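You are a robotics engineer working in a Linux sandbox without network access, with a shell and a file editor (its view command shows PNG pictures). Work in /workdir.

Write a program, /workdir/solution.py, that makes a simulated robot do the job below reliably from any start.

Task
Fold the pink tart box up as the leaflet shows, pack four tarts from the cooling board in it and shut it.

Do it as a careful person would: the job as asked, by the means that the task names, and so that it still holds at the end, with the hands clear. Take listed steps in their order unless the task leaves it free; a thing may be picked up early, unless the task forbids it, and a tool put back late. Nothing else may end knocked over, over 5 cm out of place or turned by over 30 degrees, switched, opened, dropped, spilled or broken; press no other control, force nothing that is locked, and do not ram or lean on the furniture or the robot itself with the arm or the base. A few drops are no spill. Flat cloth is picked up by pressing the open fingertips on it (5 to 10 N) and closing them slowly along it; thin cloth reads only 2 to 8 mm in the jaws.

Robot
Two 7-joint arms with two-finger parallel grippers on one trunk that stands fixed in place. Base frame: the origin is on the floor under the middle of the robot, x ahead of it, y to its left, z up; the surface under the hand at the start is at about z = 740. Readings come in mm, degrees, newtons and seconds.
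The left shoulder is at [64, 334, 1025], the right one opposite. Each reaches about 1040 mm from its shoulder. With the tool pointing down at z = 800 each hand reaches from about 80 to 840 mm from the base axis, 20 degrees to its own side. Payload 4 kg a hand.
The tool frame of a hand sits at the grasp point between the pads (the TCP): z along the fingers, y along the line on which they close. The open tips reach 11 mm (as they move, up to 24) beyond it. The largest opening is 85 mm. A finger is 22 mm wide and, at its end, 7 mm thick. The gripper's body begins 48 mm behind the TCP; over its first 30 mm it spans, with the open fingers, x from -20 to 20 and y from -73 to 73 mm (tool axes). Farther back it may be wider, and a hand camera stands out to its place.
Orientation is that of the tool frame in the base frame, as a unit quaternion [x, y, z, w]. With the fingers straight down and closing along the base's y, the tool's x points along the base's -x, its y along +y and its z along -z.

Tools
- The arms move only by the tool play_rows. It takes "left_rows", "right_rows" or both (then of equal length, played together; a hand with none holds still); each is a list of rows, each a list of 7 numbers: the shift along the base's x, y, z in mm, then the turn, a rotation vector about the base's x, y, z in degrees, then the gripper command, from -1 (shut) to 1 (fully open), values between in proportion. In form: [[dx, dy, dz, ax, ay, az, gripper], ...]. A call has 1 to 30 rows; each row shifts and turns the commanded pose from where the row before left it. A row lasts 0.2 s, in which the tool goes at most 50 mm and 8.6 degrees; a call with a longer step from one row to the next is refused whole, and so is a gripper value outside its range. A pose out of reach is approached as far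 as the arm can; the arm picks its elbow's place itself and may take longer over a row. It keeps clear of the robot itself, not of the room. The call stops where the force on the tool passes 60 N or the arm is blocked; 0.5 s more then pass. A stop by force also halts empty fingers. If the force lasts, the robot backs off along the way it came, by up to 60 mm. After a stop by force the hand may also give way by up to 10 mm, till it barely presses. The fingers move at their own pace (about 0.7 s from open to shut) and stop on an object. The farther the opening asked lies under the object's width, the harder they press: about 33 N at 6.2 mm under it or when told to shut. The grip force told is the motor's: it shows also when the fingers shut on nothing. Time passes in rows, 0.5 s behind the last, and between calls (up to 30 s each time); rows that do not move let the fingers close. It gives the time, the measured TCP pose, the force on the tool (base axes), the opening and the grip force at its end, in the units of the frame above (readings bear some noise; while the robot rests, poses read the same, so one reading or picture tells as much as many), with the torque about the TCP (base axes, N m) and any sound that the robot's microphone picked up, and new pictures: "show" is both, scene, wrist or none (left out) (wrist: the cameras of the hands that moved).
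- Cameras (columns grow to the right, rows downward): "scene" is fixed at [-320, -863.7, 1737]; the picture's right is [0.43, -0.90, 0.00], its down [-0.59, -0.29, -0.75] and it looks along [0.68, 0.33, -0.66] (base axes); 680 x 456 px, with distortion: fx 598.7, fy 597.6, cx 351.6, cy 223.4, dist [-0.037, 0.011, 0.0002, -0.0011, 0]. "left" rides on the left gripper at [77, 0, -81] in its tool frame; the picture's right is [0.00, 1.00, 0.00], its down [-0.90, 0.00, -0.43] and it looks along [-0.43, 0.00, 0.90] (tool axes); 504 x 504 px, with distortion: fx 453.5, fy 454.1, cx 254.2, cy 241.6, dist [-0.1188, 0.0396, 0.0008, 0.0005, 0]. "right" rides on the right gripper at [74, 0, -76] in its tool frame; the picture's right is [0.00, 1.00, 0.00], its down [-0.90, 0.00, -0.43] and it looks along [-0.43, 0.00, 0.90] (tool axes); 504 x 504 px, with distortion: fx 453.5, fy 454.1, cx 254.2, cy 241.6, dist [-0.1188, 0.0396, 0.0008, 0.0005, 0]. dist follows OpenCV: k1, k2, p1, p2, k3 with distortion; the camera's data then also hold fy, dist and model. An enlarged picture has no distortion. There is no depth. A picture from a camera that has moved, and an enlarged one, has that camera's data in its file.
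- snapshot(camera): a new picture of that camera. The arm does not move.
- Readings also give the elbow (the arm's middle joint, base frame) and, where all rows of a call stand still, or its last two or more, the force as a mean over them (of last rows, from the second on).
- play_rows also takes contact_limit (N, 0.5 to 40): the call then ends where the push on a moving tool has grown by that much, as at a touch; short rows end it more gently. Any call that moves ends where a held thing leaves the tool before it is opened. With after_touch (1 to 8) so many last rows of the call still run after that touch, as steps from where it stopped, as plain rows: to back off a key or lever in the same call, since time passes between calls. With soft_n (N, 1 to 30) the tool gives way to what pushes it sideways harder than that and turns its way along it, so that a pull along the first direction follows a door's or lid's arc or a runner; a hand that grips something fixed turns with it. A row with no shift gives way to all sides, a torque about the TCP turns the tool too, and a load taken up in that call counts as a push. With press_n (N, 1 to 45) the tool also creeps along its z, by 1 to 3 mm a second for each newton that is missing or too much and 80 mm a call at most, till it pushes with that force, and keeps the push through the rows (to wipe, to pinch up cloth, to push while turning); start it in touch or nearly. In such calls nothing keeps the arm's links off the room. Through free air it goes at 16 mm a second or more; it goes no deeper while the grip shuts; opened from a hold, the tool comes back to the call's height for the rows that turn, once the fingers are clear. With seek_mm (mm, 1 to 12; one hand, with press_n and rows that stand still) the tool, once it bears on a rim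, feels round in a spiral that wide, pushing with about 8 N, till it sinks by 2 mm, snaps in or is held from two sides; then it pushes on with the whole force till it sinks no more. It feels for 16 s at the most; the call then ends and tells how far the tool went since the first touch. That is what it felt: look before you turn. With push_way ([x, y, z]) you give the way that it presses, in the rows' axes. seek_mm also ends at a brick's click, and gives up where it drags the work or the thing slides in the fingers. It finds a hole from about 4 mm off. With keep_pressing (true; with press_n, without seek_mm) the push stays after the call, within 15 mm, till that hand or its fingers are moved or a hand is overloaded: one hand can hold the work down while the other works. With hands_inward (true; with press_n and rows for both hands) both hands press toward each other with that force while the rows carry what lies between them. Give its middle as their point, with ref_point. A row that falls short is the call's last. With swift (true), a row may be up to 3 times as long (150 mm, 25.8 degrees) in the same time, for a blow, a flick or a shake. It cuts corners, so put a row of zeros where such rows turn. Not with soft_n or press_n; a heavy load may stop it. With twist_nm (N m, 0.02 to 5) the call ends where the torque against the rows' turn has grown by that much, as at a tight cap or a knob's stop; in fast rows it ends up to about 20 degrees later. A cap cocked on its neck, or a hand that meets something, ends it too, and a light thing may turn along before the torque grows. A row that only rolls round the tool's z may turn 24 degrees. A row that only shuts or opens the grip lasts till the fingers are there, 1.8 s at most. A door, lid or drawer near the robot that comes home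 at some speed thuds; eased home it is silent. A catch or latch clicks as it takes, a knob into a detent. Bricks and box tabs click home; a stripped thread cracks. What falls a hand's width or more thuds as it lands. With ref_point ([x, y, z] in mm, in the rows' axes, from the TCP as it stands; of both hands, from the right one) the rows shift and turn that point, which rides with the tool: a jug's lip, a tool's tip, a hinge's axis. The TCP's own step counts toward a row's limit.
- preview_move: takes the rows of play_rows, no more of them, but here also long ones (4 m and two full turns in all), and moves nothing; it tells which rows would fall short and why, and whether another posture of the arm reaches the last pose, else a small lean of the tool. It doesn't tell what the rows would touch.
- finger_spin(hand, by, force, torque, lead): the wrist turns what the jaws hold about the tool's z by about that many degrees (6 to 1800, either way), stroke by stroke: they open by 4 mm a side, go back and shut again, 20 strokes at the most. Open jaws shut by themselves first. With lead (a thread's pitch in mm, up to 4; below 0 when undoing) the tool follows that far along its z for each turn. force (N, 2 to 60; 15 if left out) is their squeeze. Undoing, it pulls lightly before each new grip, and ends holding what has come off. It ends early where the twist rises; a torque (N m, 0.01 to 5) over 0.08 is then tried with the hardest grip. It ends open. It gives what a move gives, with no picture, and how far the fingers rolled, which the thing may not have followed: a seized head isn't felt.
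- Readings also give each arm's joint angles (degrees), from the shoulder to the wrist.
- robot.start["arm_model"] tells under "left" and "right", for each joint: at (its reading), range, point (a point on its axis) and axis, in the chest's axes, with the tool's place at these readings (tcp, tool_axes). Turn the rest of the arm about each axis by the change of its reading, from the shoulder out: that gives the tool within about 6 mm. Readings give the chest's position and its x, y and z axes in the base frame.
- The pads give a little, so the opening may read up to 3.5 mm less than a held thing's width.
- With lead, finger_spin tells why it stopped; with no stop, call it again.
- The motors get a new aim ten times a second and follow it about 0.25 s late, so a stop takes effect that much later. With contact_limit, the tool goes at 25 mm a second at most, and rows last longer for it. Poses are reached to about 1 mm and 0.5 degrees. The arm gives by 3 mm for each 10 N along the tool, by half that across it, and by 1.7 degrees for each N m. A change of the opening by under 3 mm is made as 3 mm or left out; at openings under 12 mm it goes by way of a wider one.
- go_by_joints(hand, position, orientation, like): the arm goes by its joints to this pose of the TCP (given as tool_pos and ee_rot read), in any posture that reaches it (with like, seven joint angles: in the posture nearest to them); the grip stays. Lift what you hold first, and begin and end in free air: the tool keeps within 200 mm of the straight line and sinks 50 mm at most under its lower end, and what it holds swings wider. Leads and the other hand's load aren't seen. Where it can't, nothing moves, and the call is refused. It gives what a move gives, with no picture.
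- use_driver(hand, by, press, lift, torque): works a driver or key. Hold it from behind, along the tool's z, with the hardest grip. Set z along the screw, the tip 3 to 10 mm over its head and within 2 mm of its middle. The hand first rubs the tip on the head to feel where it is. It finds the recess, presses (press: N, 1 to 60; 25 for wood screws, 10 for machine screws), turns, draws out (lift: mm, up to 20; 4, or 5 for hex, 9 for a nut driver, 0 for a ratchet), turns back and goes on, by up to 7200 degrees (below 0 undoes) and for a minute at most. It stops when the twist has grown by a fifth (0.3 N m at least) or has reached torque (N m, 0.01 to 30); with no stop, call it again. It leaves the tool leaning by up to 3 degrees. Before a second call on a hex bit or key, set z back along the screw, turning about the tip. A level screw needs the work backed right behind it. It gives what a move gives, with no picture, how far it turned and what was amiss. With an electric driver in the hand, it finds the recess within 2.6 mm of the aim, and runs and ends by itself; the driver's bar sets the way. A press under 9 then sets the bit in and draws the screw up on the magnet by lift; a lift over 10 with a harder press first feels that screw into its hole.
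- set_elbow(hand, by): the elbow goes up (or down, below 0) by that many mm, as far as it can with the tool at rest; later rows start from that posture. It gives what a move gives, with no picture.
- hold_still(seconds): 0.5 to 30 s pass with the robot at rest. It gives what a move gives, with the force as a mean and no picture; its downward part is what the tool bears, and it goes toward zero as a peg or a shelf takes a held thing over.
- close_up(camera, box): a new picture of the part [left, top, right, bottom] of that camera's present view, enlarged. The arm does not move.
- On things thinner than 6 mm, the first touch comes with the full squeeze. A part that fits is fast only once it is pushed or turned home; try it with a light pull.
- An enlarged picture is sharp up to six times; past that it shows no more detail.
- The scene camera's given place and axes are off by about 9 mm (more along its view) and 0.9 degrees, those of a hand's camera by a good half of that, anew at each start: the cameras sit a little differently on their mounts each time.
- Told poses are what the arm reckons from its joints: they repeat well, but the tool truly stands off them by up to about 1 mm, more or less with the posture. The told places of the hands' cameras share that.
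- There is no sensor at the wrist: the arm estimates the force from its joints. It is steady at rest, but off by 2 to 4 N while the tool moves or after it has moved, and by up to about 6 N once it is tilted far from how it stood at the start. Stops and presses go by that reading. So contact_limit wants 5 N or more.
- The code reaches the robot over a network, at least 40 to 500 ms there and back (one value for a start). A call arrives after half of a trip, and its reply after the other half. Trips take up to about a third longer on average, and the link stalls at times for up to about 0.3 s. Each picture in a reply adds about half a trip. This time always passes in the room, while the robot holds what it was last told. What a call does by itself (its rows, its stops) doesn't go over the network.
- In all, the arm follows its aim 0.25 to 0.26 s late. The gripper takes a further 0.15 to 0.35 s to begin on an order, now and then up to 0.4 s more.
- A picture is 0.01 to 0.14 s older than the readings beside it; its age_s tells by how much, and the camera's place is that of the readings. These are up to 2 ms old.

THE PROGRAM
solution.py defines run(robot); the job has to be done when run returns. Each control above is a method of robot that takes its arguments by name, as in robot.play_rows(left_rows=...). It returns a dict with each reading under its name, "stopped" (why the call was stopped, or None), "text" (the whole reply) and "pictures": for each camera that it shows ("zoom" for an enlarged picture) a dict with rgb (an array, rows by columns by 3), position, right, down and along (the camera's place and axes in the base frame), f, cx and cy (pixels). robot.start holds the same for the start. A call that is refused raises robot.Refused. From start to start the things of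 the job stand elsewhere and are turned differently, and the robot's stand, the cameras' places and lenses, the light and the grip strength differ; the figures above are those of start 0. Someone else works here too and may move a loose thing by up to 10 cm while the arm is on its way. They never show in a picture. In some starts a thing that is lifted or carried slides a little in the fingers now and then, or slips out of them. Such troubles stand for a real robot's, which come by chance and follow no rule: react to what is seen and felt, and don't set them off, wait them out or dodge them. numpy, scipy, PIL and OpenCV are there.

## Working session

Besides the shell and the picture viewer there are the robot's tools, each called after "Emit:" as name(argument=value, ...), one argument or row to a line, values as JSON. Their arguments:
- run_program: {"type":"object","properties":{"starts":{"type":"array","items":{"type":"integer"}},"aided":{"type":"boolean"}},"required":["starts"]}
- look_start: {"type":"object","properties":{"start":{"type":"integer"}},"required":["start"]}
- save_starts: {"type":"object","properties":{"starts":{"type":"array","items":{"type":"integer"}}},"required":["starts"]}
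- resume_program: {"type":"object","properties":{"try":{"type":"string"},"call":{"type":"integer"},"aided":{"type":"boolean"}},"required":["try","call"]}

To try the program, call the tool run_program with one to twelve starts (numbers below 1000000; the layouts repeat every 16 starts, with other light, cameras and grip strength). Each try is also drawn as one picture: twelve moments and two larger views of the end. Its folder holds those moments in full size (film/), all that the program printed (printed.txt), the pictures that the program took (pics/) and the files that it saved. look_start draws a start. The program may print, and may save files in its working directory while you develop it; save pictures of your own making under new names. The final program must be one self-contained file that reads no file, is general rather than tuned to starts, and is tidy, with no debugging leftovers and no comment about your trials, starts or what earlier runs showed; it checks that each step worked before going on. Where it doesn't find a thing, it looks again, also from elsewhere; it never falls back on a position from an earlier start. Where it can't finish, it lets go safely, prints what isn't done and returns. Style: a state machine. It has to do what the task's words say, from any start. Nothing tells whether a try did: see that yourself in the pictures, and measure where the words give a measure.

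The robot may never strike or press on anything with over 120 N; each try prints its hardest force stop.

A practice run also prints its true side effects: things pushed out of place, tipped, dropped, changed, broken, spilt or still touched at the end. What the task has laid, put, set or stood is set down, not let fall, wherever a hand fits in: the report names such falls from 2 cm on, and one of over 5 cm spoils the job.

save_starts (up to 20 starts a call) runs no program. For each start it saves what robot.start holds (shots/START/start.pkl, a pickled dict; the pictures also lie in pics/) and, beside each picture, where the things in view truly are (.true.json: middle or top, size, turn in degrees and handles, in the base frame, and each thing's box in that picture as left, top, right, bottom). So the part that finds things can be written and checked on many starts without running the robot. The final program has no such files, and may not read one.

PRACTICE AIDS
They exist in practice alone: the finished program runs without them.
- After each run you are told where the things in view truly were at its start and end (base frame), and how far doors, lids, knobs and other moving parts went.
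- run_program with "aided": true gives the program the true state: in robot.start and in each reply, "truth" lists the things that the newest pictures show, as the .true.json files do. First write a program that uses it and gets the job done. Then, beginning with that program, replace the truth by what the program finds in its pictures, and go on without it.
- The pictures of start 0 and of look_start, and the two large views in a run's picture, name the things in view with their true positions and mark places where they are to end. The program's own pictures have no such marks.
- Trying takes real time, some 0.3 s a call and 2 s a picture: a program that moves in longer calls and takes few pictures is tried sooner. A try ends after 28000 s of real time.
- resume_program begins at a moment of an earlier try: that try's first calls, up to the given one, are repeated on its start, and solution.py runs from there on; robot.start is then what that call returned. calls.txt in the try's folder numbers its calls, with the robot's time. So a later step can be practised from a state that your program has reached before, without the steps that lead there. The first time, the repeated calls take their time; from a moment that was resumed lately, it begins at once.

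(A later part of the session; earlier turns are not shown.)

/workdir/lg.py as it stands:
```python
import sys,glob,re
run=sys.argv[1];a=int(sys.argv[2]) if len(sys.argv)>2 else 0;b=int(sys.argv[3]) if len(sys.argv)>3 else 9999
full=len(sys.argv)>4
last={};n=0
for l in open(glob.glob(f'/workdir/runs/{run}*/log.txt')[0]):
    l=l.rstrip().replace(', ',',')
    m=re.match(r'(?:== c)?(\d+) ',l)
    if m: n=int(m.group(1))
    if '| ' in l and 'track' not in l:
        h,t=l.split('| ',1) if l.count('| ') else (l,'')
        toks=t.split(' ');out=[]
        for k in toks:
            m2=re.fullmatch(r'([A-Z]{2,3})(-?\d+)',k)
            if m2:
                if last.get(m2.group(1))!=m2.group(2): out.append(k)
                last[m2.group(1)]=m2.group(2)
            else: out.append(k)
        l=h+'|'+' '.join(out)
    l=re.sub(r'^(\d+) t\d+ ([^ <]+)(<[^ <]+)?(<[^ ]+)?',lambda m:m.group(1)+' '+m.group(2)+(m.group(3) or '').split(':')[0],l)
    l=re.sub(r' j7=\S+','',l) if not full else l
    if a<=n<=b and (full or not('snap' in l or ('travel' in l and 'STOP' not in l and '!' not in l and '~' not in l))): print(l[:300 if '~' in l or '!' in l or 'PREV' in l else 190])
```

```bash
cd /workdir && python lg.py 061_start15 388 396 full | grep -v "snap" | cut -c1-420; grep "^393 " runs/061_start15/log.txt | cut -c200-700; echo;  python lg.py 061_start15 241 256 full | grep -v "snap" | cut -c1-230; echo; python lg.py 061_start10 186 213 | grep -v "snap\|lift_elb" | cut -c1-150
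```

```text
388 touches:714<place_tart L1 tip[-33.2,33.1,32.4] F[-0.1,-0.4,1.0] w46.8g2.4 j7=10/66/-55/67/52/71/-20,el460 |box[-1.4,0.1] -0.4 ~HANDS 1 row0 [0,0,-285] [-12,-66,-77] ~ARMS 6
389 carry:1414<set_down L5 tip[-32.6,33.2,8.4] F[0.2,0.1,1.2] w46.8g2.3 j7=10/68/-54/68/53/68/-20,el449 |box[-1.4,0.1] -0.4 ~HANDS 2 row0 [0,0,-285] [-12,-66,-77] ~ARMS 3
390 set_down:1420<place_tart L3 tip[-33.8,33.5,10.6] F[0.7,-0.8,0.7] w58.0g0.1 j7=10/68/-54/68/53/69/-20,el448 |box[-1.4,0.1] -0.4 ~HANDS 6 row0 [0,0,-285] [-12,-62,-59] ~ARMS 3
391 rise:798<set_down L4 tip[-30.6,29.4,99.7] F[-4.0,1.8,-19.0] w58.0g0.1 j7=12/63/-57/60/50/82/-17,el481 |box[-1.4,0.1] -0.4 ~HANDS 3 row2 [0,0,-260] [-12,-66,-77] ~ARMS 25
== c391 t906 check_box err[-1.4,0.1,0.9] -0.4 FL69/65 edge 34,41 |
392 rise:798<park L2 tip[-26.8,27.2,101.4] F[0.0,0.0,-16.2] w58.0g0.0 j7=13/63/-57/58/49/85/-16,el478 |box[-1.4,0.1] -0.4 ~HANDS -2 row0 [0,0,-235] [-12,-66,-77] ~ARMS 24
393 lift_elbow:789<travel L0 tip[-32.3,18.9,104.3] F[-0.0,-1.6,-4.2] w58.0g0.1 j7=21/60/-39/52/38/86/-10,el497 |box[-1.4,0.1] -0.4 STOP stopped (left hand): the force on the tool passed its limit at 114 N (the readings are from after the stop) (hand on the other arm); the commanded pose is now t !le
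394 travel:754<park L10 tip[177.0,-67.3,137.1] F[-4.2,-0.6,1.1] w58.0g0.1 j7=115/31/59/139/60/15/-128,el644 |box[-1.4,0.1] -0.4 ~HANDS 12 row0 [60,0,-175] [5,-47,-17]
395 travel:754<look R5 tip[-64.5,-0.5,213.0] F[0.3,-0.4,-0.5] w85.2g0.0 j7=35/52/3/41/-2/86/-32,el547 |box[-1.4,0.1] -0.4
   track True 0.95 0.3s err[-1.4,0.1,0.9] -0.4 FL69/65 | est
== c396 t915 find_tart err[-1.4,0.1,0.9] -0.4 FL69/65 edge 34,41 |
LFE90 LW96 RS90 RBE92 RFE90 RW97 STOP stopped (left hand): the force on the tool passed its limit at 114 N (the readings are from after the stop) (hand on the other arm); the commanded pose is now t !left hand out of reach, approached as far as the arm can: row 1

241 press_down:1188<hold R3 tip[-10.5,-26.7,3.9] F[6.0,4.3,32.1] w0.0g13.8 j7=37/63/3/53/-8/69/-31,el475 |box[-1.7,0.0] -0.1
242 reaches:764<approach PREVIEW left hand would fall short: row 4,5 (row 4: the arm would meet the other arm; short by 68.0 mm and 0.0 degrees; another posture of the arm reaches the last pose)
243 reaches:764<approach PREVIEW left hand would fall short: row 4,5 (row 4: the arm would meet the other arm; short by 68.0 mm and 0.0 degrees; another posture of the arm reaches the last pose)
244 straighten:783<approach L0 tip[171.8,-72.8,131.1] F[-3.5,-1.6,1.3] w0.0g19.3 j7=69/21/-0/137/78/39/-145,el677 |box[-2.7,-1.0] -0.1
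245 travel:754<approach L6 tip[57.1,104.7,145.1] F[-3.4,-1.5,0.7] w0.0g19.2 j7=59/34/-3/104/67/38/-111,el633 |box[-2.7,-1.0] -0.1 ~ARMS 16
246 fold_lid:1572 L2 tip[-3.0,106.1,95.6] F[-3.1,-0.8,2.2] w0.0g19.2 j7=82/48/43/101/3/13/-56,el561 |box[-2.7,-1.0] -0.1 ~ARMS 28
247 fold_lid:1573 L9 tip[-3.7,169.6,21.9] F[-3.0,-1.8,3.6] w0.0g19.3 j7=82/61/41/90/-1/15/-61,el486 |box[-2.7,-1.0] -0.1 BW20 LID-25 ~ARMS 21
248 touches:714<press_down L1 tip[-3.7,172.0,15.0] F[-2.7,-1.1,7.7] w0.0g14.0 j7=82/62/41/90/-1/14/-62,el480 |box[-2.7,-1.0] -0.1 BW8 LID-11 ~ARMS 24
249 press_down:1186<fold_lid L6 tip[-3.9,172.3,10.3] F[5.9,-8.7,35.1] w0.0g14.2 j7=82/63/41/90/-2/13/-62,el474 |box[-2.7,-1.0] -0.1 ~ARMS 27
250 press_down:1188<fold_lid L3 tip[-3.9,172.3,10.3] F[0.2,-5.4,33.6] w0.0g13.6 j7=83/63/42/90/-2/12/-63,el473 |box[-2.7,-1.0] -0.1 ~ARMS 29
251 rise:798<fold_lid R5 tip[-5.1,-22.9,151.0] F[1.3,0.3,-1.1] w0.0g19.4 j7=37/55/3/44/-7/88/-33,el527 |box[-2.7,-1.0] -0.1
252 travel:754<look R7 tip[-65.0,201.0,213.3] F[0.3,-0.5,-1.3] w85.2g0.0 j7=19/40/5/64/-3/77/-13,el608 |box[-2.7,-1.0] -0.1
   track True 0.96 0.2s err[-0.9,0.3,0.9] -0.4 WT84/81 | est
254 travel:754<lift_by_edge R3 tip[-126.2,194.1,175.4] F[-0.4,0.2,-1.3] w0.0g19.4 j7=17/51/5/47/-4/83/-12,el550 |box[-1.9,0.3] -0.4
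255 probe:1143<touch_table R4 tip[-126.2,194.7,8.9] F[-0.3,-0.2,-2.6] w0.0g19.0 j7=17/60/4/60/-4/61/-12,el496 |box[-1.9,0.3] -0.4
256 probe:1145<touch_table R3 tip[-126.3,194.7,0.3] F[2.7,0.5,3.8] w0.0g19.2 j7=17/60/4/60/-4/60/-12,el491 |box[-1.9,0.3] -0.4

186 tuck_inner_wall:1350<roll_front L4 tip[8.7,-73.9,21.6] F[3.8,1.0,9.2] w20.8g12.7 |box[-1.4,-0.7] -0.0 FW88 WT96 IW62
187 tuck_inner_wall:1351<roll_front L4 tip[8.7,-75.1,22.5] F[2.9,3.3,10.0] w18.0g40.2 |box[-1.4,-0.7] -0.0 WT86 IW77
188 tuck_inner_wall:1354<roll_front L6 tip[8.6,-78.0,23.1] F[3.0,-1.9,8.5] w12.7g44.1 |box[-1.4,-0.7] -0.0 FW89 WT72 IW102
189 tuck_inner_wall:1354<roll_front L5 tip[8.3,-77.9,23.2] F[1.7,3.4,5.9] w12.7g43.7 |box[-1.4,-0.7] -0.0 WT69 IW106
190 tuck_inner_wall:1354<roll_front L6 tip[8.2,-78.4,22.7] F[2.4,3.3,8.2] w11.2g43.6 |box[-1.4,-0.7] -0.0 FW90 WT70
191 tuck_inner_wall:1354<roll_front L5 tip[8.3,-79.1,22.5] F[2.7,-0.8,8.0] w9.3g43.9 |box[-1.4,-0.7] -0.0 IW110
192 tuck_inner_wall:1355<roll_front L5 tip[30.5,-81.0,85.2] F[-0.6,-1.2,-1.3] w35.3g0.1 |box[-1.4,-0.7] -0.0 IW108
194 tuck_inner_wall:1360<roll_front L1 tip[-10.0,-76.6,53.9] F[0.6,0.1,0.4] w0.0g34.2 |box[-1.4,-0.7] -0.0
195 tuck_inner_wall:1361<roll_front L10 tip[-10.8,-76.9,53.3] F[6.9,-0.1,13.5] w0.0g34.1 |box[-1.4,-0.7] -0.0
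196 rise:798<tuck_inner_wall L2 tip[-8.9,-77.7,74.9] F[-0.4,-0.9,-1.6] w0.0g34.1 |box[-1.4,-0.7] -0.0
198 tuck_inner_wall:1360<roll_front L1 tip[-51.2,-77.9,54.0] F[-0.5,0.0,0.9] w0.0g34.2 |box[-1.4,-0.7] -0.0
199 tuck_inner_wall:1361<roll_front L10 tip[-51.4,-77.8,53.3] F[5.5,-1.3,14.3] w0.0g34.1 |box[-1.4,-0.7] -0.0
200 rise:798<tuck_inner_wall L2 tip[-50.1,-78.2,76.7] F[-0.8,-0.5,-0.2] w0.0g34.0 |box[-1.4,-0.7] -0.0
202 tuck_inner_wall:1360<roll_front L1 tip[30.3,-78.5,53.9] F[-0.8,-0.9,0.9] w0.0g34.7 |box[-1.4,-0.7] -0.0
203 tuck_inner_wall:1361<roll_front L10 tip[30.4,-78.3,53.4] F[4.1,-1.9,13.2] w0.0g34.1 |box[-1.4,-0.7] -0.0
204 rise:798<tuck_inner_wall L2 tip[31.5,-77.9,78.9] F[0.2,-0.4,-1.0] w0.0g34.9 |box[-1.4,-0.7] -0.0
205 rise:798<look L2 tip[31.6,-78.0,108.0] F[-1.0,0.1,-0.8] w0.0g34.4 |box[-1.4,-0.7] -0.0
   track True 0.89 4.1s err[-0.3,-0.0,0.9] 0.3 WT30/70 IW64/107 | est FW90 WT30 IW64
== c207 t452 fold_back_wall err[-0.3,-0.0,0.9] 0.3 WT84/70 IW96/107 edge 55,40 |
209 rise:798<look R4 tip[13.8,38.7,92.9] F[0.0,2.3,1.3] w0.0g33.4 |box[0.4,0.7] 0.3 FW52 WT54 IW64 LFE87 RFE87
   track True 0.75 0.2s err[-0.4,-0.1,0.9] 0.3 FW90/52 WT84/54 IW96/64 LFE90/87 RFE90/87 | est
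```

```bash
cd /workdir && wc -l src/*.py && cat src/a_base.py src/c_arm.py
```

```text
  139 src/a_base.py
  375 src/b_sight.py
  297 src/c_arm.py
  138 src/d_push.py
  870 src/e_job.py
 1819 total
"""Fold the pink tart box, pack four tarts in it and shut it.

The flat blank is pushed until its right side overhangs the table's edge. One hand then holds it
down while the other folds each panel past its place, since card springs back. A hinged model of
the blank, fitted to the hand cameras' pictures, gives its place and every fold angle, and each
state of the job checks its result with that model.

Box frame: origin on the table under the middle of the base, y toward the lid, x toward the robot,
z up. Lengths are in mm, angles in degrees and forces in N.
"""
import itertools
import re
from collections import Counter, namedtuple
from contextlib import contextmanager

import cv2
import numpy as np
from scipy.spatial.transform import Rotation


class Failure(Exception):
    """A step did not work; the state machine decides whether to try it again."""


class Astray(Failure):
    """The box has to be pushed back to its place before the step is tried again."""


# --------------------------------------------------------------------------------- geometry

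def vec(*values):
    return np.array(values, float)


UP = vec(0, 0, 1)


def unit(v):
    return np.asarray(v, float) / np.linalg.norm(v)


def cos_sin(degrees):
    return np.cos(np.radians(degrees)), np.sin(np.radians(degrees))


def heading(degrees):
    return vec(*cos_sin(degrees), 0)


def bearing(v):
    return np.degrees(np.arctan2(v[1], v[0]))


def wrap(degrees):
    return (degrees + 180) % 360 - 180


def turn(rotation_vector):
    return Rotation.from_rotvec(np.array(rotation_vector, float), degrees=True).as_matrix()


def turn_vector(matrix):
    return Rotation.from_matrix(matrix).as_rotvec(degrees=True)


class Frame:
    """A level frame, given by its origin and the heading of its x axis in the base frame."""

    def __init__(self, origin=(0, 0, 0), yaw=0):
        self.origin, self.yaw, self.axes = vec(*origin), yaw, turn(UP * yaw)

    def to_base(self, points):
        return np.asarray(points, float) @ self.axes.T + self.origin

    def from_base(self, points):
        return (np.asarray(points, float) - self.origin) @ self.axes


BASE = Frame()


# --------------------------------------------------------------------------------- the blank

CARD = 3.0
Panel = namedtuple('Panel', 'parent hinge out length outline')


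def both_halves(half):
    return half + [(-x, y) for x, y in reversed(half)]


def lay_out_panels():
    """Each panel's parent, hinge point, direction away from the hinge, length and outline."""
    def panel(parent, x, y, out, outline):
        hinge, out, outline = vec(x, y, CARD / 2), vec(*out, 0), np.array(outline, float)
        return Panel(parent, hinge, out, ((outline - hinge[:2]) @ out[:2]).max(), outline)

    def strip(parent, y, half):
        return panel(parent, 0, y, (0, np.sign(y)), both_halves(half))

    panels = {
        'base': panel(None, 0, 0, (0, 1), both_halves([(76.4, -81.5), (76.4, 81.5)])),
        'front wall': strip('base', -81.5, [(76.6, -81.5), (77.8, -88), (77.8, -124.6)]),
        'wall top': strip('front wall', -124.6, [(73.8, -124.6), (73.8, -130.8)]),
        'inner wall': strip('wall top', -130.8, [
            (73.8, -130.8), (71.3, -172.5), (59, -172.5), (57.5, -175.6), (26.5, -175.6),
            (25, -172.5)]),
        'back wall': strip('base', 81.5, [(76.4, 81.5), (76.4, 124.7)]),
        'lid': strip('back wall', 124.7, [(72, 124.7), (72, 277.7)]),
        'flap': strip('lid', 277.7, [(67.5, 277.7), (55.8, 312.6)]),
    }
    for side, sign in (('left', -1), ('right', 1)):
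        def sided(parent, x, y, out, outline):
            return panel(parent, sign * x, y, (sign * out[0], out[1]),
                         [(sign * u, v) for u, v in outline])
        wall = side + ' side'
        panels[wall] = sided('base', 76.4, 0, (1, 0), [
            (76.4, -78.2), (120, -78.2), (120, 78.2), (76.4, 78.2)])
        panels[side + ' back ear'] = sided(wall, 99, 78.2, (0, 1), [
            (79.5, 78.2), (118, 78.2), (118, 108.5), (108, 128.9), (79.5, 128.9)])
        panels[side + ' front ear'] = sided(wall, 99, -78.2, (0, -1), [
            (79.5, -78.2), (118, -78.2), (118, -115), (108, -134.5), (79.5, -134.5)])
        panels[side + ' wing'] = sided('lid', 72, 205, (1, 0), [
            (72, 130.5), (80, 132.5), (89, 139.5), (98, 151), (107.3, 170), (107.3, 257.7),
            (72, 271.2)])
    return panels


PANELS = lay_out_panels()
HINGES = [name for name in PANELS if name != 'base']


def carried_by(hinges):
    """The panels that move when these hinges turn."""
    moved = []
    for name, panel in PANELS.items():
        if name in hinges or panel.parent in moved:
            moved.append(name)
    return moved


# --------------------------------------------------------------------------------- the hands

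TIP = 24.4
UPPER_ARM, FOREARM, WRIST = 421.0, 314.0, 309.0
NEAREST, FARTHEST = 290.0, 690.0
COLUMN = 165.0
WIDE = 85.0
Pose = namedtuple('Pose', 'position axes opening', defaults=(None, None, None))
PAUSE = Pose()

TIP_CORNERS = np.array([(x, y, TIP) for x in (-11, 11) for y in (-8, 8)])
FINGER_SKIN = np.array(
    [(x, side * np.interp(back, (0, 37, 51, 88), (8, 13, 30, 62)), TIP - back)
     for back in np.arange(0, 60, 0.5) for x in (-11, 11) for side in (-1, 1)]
    + [(x, y, TIP) for x in np.linspace(-11, 11, 23) for y in (-8, 8)]
    + [(x, y, TIP) for x in (-11, 11) for y in np.linspace(-8, 8, 17)])


def tip_length(opening):
    """How far the fingertips reach beyond the TCP at this opening."""
    return np.sqrt(57.5 ** 2 - (opening / 2 - 5.7) ** 2) - 32.8


def tool(tilt=0.0, toward=0.0, camera=None):
    """Tool axes pointing down, the wrist leaning by tilt toward a heading. The camera is on the
    upper side unless its heading is given."""
    c, s = cos_sin(tilt)
    z = -(heading(toward) * s + UP * c)
    x = heading(toward + 180 if camera is None else camera)
    x = unit(x - z * (x @ z))
    return np.stack([x, np.cross(z, x), z], 1)


def lowest_point(axes):
    """From the TCP to the middle of the lowest part of the shut fingertips."""
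    corners = TIP_CORNERS @ axes.T
    weights = np.exp(5 * (corners[:, 2].min() - corners[:, 2]))
    return weights @ corners / weights.sum()


def jaws(upper, lower, x, lean):
    """The pose that sets the two fingertips' corners at these (y, z) places of the plane at x,
    with the wrist leaning toward +x."""
    upper, lower = vec(x, *upper), vec(x, *lower)
    opening = np.linalg.norm(upper - lower)
    ahead = np.cross(upper - lower, (1, 0, 0)) / opening
    c, s = cos_sin(lean)
    z, camera = ahead * c - vec(s, 0, 0), -ahead * s - vec(c, 0, 0)
    axes = np.stack([camera, np.cross(z, camera), z], 1)
    return Pose((upper + lower) / 2 - axes @ vec(-11, 0, tip_length(opening)), axes, opening)


class Crease:
    """A panel that turns about a hinge point from the direction out toward the direction inward.
    No part of it lies beyond length, above top or past right."""

    def __init__(self, hinge, out, inward, length, top=np.inf, right=np.inf):
        self.hinge, self.out, self.inward = vec(*hinge), vec(*out), vec(*inward)
        self.length, self.limits = length, vec(right, np.inf, top)

    def directions(self, angle):
        c, s = cos_sin(angle)
        return c * self.out + s * self.inward, c * self.inward - s * self.out

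    def touch(self, axes, angle, radius):
        """The pose in which the shut fingers lie against the outer face at this fold angle."""
        along, normal = self.directions(angle)
        axis = np.cross(along, normal)
        corners = TIP_CORNERS @ axes.T
        weights = np.exp(corners @ normal / 2)
        position = (along * (radius - weights @ corners @ along / weights.sum())
                    - axis * (axes[:, 2] @ axis) * TIP)
        skin = position + FINGER_SKIN @ axes.T
        skin = skin[(skin @ along <= self.length) & (skin + self.hinge <= self.limits).all(1)]
        return Pose(self.hinge + position - normal * ((skin @ normal).max() + CARD / 2), axes)

    def angle_at(self, pose):
        """The fold angle to which the shut fingers push the panel in this pose."""
        skin = pose.position + FINGER_SKIN @ pose.axes.T - self.hinge
        u, v = skin @ self.out, skin @ self.inward
        radii = np.maximum(np.hypot(u, v), CARD)
        angles = np.degrees(np.arctan2(v, u) + np.arcsin(CARD / 2 / radii))
        return angles[radii <= self.length].max(initial=0)


def shifted(pose, *shift):
    return pose._replace(position=pose.position + shift)


def backed(pose, distance):
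    return pose._replace(position=pose.position - pose.axes[:, 2] * distance)


def in_base(frame, pose):
    return pose._replace(position=frame.to_base(pose.position), axes=frame.axes @ pose.axes)


class Arm:
    """One arm. Its poses are given in a level frame of the caller's choice."""

    def __init__(self, robot, readings, side):
        self.robot, self.readings, self.side = robot, readings, side
        model, chest = readings['arm_model'][side], np.array(readings['chest axes'], float)
        self.shoulder = readings['chest position'] + vec(*model['point'][1]) @ chest
        self.other_shoulder = readings['chest position'] + (model['point'][1] * vec(1, -1, 1)) @ chest
        self.roll_sense = np.sign(vec(*model['axis'][6]) @ model['tool_axes'][2])
        self.opening = min(self.read('width'), WIDE)
        self.holding, self.clicks = None, 0
        self.settle()

    def read(self, name):
        return self.readings[f'{self.side}_{name}']

    def pose(self, frame=BASE):
        """The measured pose."""
        axes = Rotation.from_quat(self.read('ee_rot')).as_matrix()
        return Pose(frame.from_base(self.read('tool_pos')), frame.axes.T @ axes, self.read('width'))

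    def force(self, frame):
        return vec(*self.read('force')) @ frame.axes

    def settle(self):
        """Count further rows from the measured pose; right only in free air or after a stop."""
        self.position, self.axes, _ = self.pose()

    def note(self, reply):
        self.readings.update(reply)
        self.clicks += ''.join(re.findall('heard:.*', reply['text'])).count('click')
        return reply

    def wait(self, seconds):
        self.note(self.robot.hold_still(seconds=seconds))

    def strain(self, frame, poses, farthest=FARTHEST):
        """By how much the wrist would be too near to the shoulder, too far from it or too near to
        the other arm's column."""
        wrists = frame.to_base([backed(pose, WRIST).position for pose in poses])
        spans = np.linalg.norm(wrists - self.shoulder, axis=1)
        gaps = np.linalg.norm((wrists - self.other_shoulder)[:, :2], axis=1)
        return max(NEAREST - spans.min(), spans.max() - farthest, COLUMN - gaps.min(), 0)

    def homeward(self, frame, point):
        """The heading from a point toward the shoulder."""
        return bearing(frame.from_base(self.shoulder) - point)

    def stance(self, frame, points, tilts, headings, camera=None):
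        """Tool axes with which the fingertips reach all these points. The tilts and the headings
        of the lean are each given as (wanted, least, most)."""
        def cost(lean):
            axes = tool(*lean, camera)
            poses = [backed(Pose(vec(*point), axes), TIP) for point in points]
            return (abs(lean[0] - tilts[0]) + 0.4 * abs(lean[1] - headings[0])
                    + 3 * self.strain(frame, poses))

        leans = itertools.product(np.arange(tilts[1], tilts[2] + 1, 2),
                                  np.arange(headings[1], headings[2] + 1, 5))
        return tool(*min([(tilts[0], headings[0]), *leans], key=cost), camera)

    def rows_to(self, goals):
        """The rows that lead from the commanded pose through these base frame poses."""
        starts = [Pose(self.position, self.axes), *goals]
        rows = [[*(goal.position - start.position), *turn_vector(goal.axes @ start.axes.T),
                 np.clip(goal.opening / 42.6 - 1, -1, 1)] for start, goal in zip(starts, goals)]
        return {self.side + '_rows': np.array(rows).tolist()}

    def move(self, frame, way, step=45.0, swing=8.0, **options):
        """Go through these poses in straight rows. Returns whether a touch ended the move."""
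        self.holding = None
        goals, (position, axes, opening) = [], (self.position, self.axes, self.opening)
        for pose in way:
            shift = np.zeros(3) if pose.position is None else frame.to_base(pose.position) - position
            spin = np.zeros(3) if pose.axes is None else turn_vector(frame.axes @ pose.axes @ axes.T)
            opening = opening if pose.opening is None else pose.opening
            count = int(max(np.linalg.norm(shift) / step, np.linalg.norm(spin) / swing) - 1e-6) + 1
            goals += [Pose(position + shift * k / count, turn(spin * k / count) @ axes, opening)
                      for k in range(1, count + 1)]
            position, axes, _ = goals[-1]
        rows, done = self.rows_to(goals[:30]), min(len(goals), 30)
        reply = self.note(self.robot.play_rows(**rows, **options))
        self.position, self.axes, self.opening = goals[done - 1]
        stop = reply['stopped'] or ''
        short = any('out of reach' in key for key in reply)
        if stop or short:
            self.settle()
        if 'left the tool' in stop:
            done = int(re.search(r'row (\d+)', stop).group(1))
        elif 'as much as was asked' in stop:
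            return True
        elif stop or short:
            raise Failure(f'the {self.side} arm stopped: {stop or "out of reach"}')
        return bool(goals[done:]) and self.move(BASE, goals[done:], step, swing, **options)

    def touches(self, frame, pose, limit, step=45.0):
        """Go slowly to a pose and return whether something is in the way. A stop that leaves no
        force behind is an error of the force estimate."""
        before = self.force(BASE)
        for _ in range(5):
            if not self.move(frame, [pose], step, contact_limit=limit):
                return False
            if np.linalg.norm(self.force(BASE) - before) > 0.55 * limit:
                break
        return True

    def roll_of(self, pose):
        """The tool's roll from where its camera faces away from the shoulder."""
        out = backed(pose, WRIST).position - self.shoulder
        across = np.cross(UP, out) @ pose.axes
        return np.degrees(np.arctan2(-across[0], -across[1]))

    def route(self, frame, goal):
        """Base frame poses from here to the goal that roll the way which keeps the last joint in
        its range, and that pass round the shoulder."""
        self.settle()
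        start, end = Pose(self.position, self.axes), in_base(frame, goal)
        normal = np.cross(start.axes[:, 2], end.axes[:, 2])
        sine = np.linalg.norm(normal) + 1e-12
        tilt = normal / sine * np.degrees(np.arctan2(sine, start.axes[:, 2] @ end.axes[:, 2]))
        twist = turn_vector((turn(tilt) @ start.axes).T @ end.axes)[2]
        joint = self.roll_sense * self.read('joint angles')[6]
        needed = self.roll_of(end) - joint - wrap(self.roll_of(start) - joint)
        twist = needed + wrap(twist - needed)
        shift = end.position - start.position
        count = int(max(np.hypot(twist, np.linalg.norm(tilt)) / 7.9, np.linalg.norm(shift) / 44)) + 1
        way = []
        for share in np.arange(1, count + 1) / count:
            pose = Pose(start.position + shift * share,
                        turn(tilt * share) @ start.axes @ turn(UP * twist * share), goal.opening)
            out = backed(pose, WRIST).position - self.shoulder
            lack = max(265 - np.linalg.norm(out), 0) * (share < 1)
            way.append(shifted(pose, *(unit(out * (1, 1, 0)) * lack)))
        return way

    def travel(self, frame, goal):
        """Go through free air."""
        self.lift_elbow()
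        for attempt in range(3):
            try:
                self.move(BASE, self.route(frame, goal) + [PAUSE])
                return self.settle()
            except Failure as failure:
                if attempt == 2 or 'out of reach' not in str(failure):
                    raise

    def reaches(self, frame, way):
        """Whether the arm could travel to the first pose and go on through the others."""
        goals = self.route(frame, way[0])[::-2][::-1] + [in_base(frame, pose) for pose in way[1:]]
        rows = self.rows_to([goal._replace(opening=self.opening) for goal in goals[:30]])
        return 'fall short' not in self.robot.preview_move(**rows)['text']

    def postures(self):
        """The two sets of joint angles that give the present pose with the elbow up."""
        pose = self.pose()
        out = backed(pose, WRIST).position - self.shoulder
        cosine = (out @ out - UPPER_ARM ** 2 - FOREARM ** 2) / (2 * UPPER_ARM * FOREARM)
        elbow = np.degrees(np.arccos(np.clip(cosine, -1, 1)))
        pitch = (bearing((out[2], np.hypot(*out[:2])))
                 - bearing(vec(UPPER_ARM, 0, 0) + FOREARM * heading(elbow)))
        forearm = turn(UP * bearing(out)) @ turn((0, pitch + elbow, 0))
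        swivel, bend, roll = Rotation.from_matrix(forearm.T @ pose.axes).as_euler('ZYZ', degrees=True)
        upper = -bearing(out), pitch, 0, elbow
        return (vec(*upper, swivel, bend, wrap(roll + 180)), vec(*upper, wrap(swivel + 180), -bend, roll))

    def straighten(self, turn_over=False):
        """Change to the elbow-up posture with the wrist far from its limits, or turned over."""
        now = vec(*self.read('joint angles'))[[4, 6]] * turn_over
        like = (max if turn_over else min)(self.postures(), key=lambda angles: np.abs(angles[[4, 6]] - now).max())
        self.note(self.robot.go_by_joints(hand=self.side, position=self.read('tool_pos'),
                                          orientation=self.read('ee_rot'), like=like.tolist()))
        self.settle()

    def lift_elbow(self):
        if 30 < abs(self.read('joint angles')[2]) < 120:
            self.note(self.robot.set_elbow(hand=self.side, by=400))
            self.settle()

    def rise(self, frame, height):
        """Lift the tool straight up to this height, if it is lower."""
        self.settle()
        here = self.pose(frame)
        if here.position[2] < height - 1:
            lift = height - here.position[2]
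            self.move(frame, [shifted(Pose(here.position), 0, 0, dz) for dz in (min(8, lift), lift)])
            self.settle()

    def outline(self, whole):
        """Corners of boxes that enclose the fingers, or the whole hand, in the base frame."""
        position, axes, opening = self.pose()
        half, tip = opening / 2, tip_length(opening) + 2
        boxes = [((-13, 13), (sign * (half - 2), sign * (half + 15)), (tip - 45, tip))
                 for sign in (-1, 1)]
        boxes += [((-20, 20), (sign * half, sign * 75), (-50, tip - 38)) for sign in (-1, 1)]
        if whole:
            boxes += [((-22, 22), (-75, 75), (-90, -35)), ((-60, 42), (-42, 42), (-170, -70)),
                      ((40, 92), (-20, 20), (-110, -62)), ((-50, 80), (-50, 50), (-230, -140))]
        return [np.array(list(itertools.product(*box)), float) @ axes.T + position for box in boxes]
```

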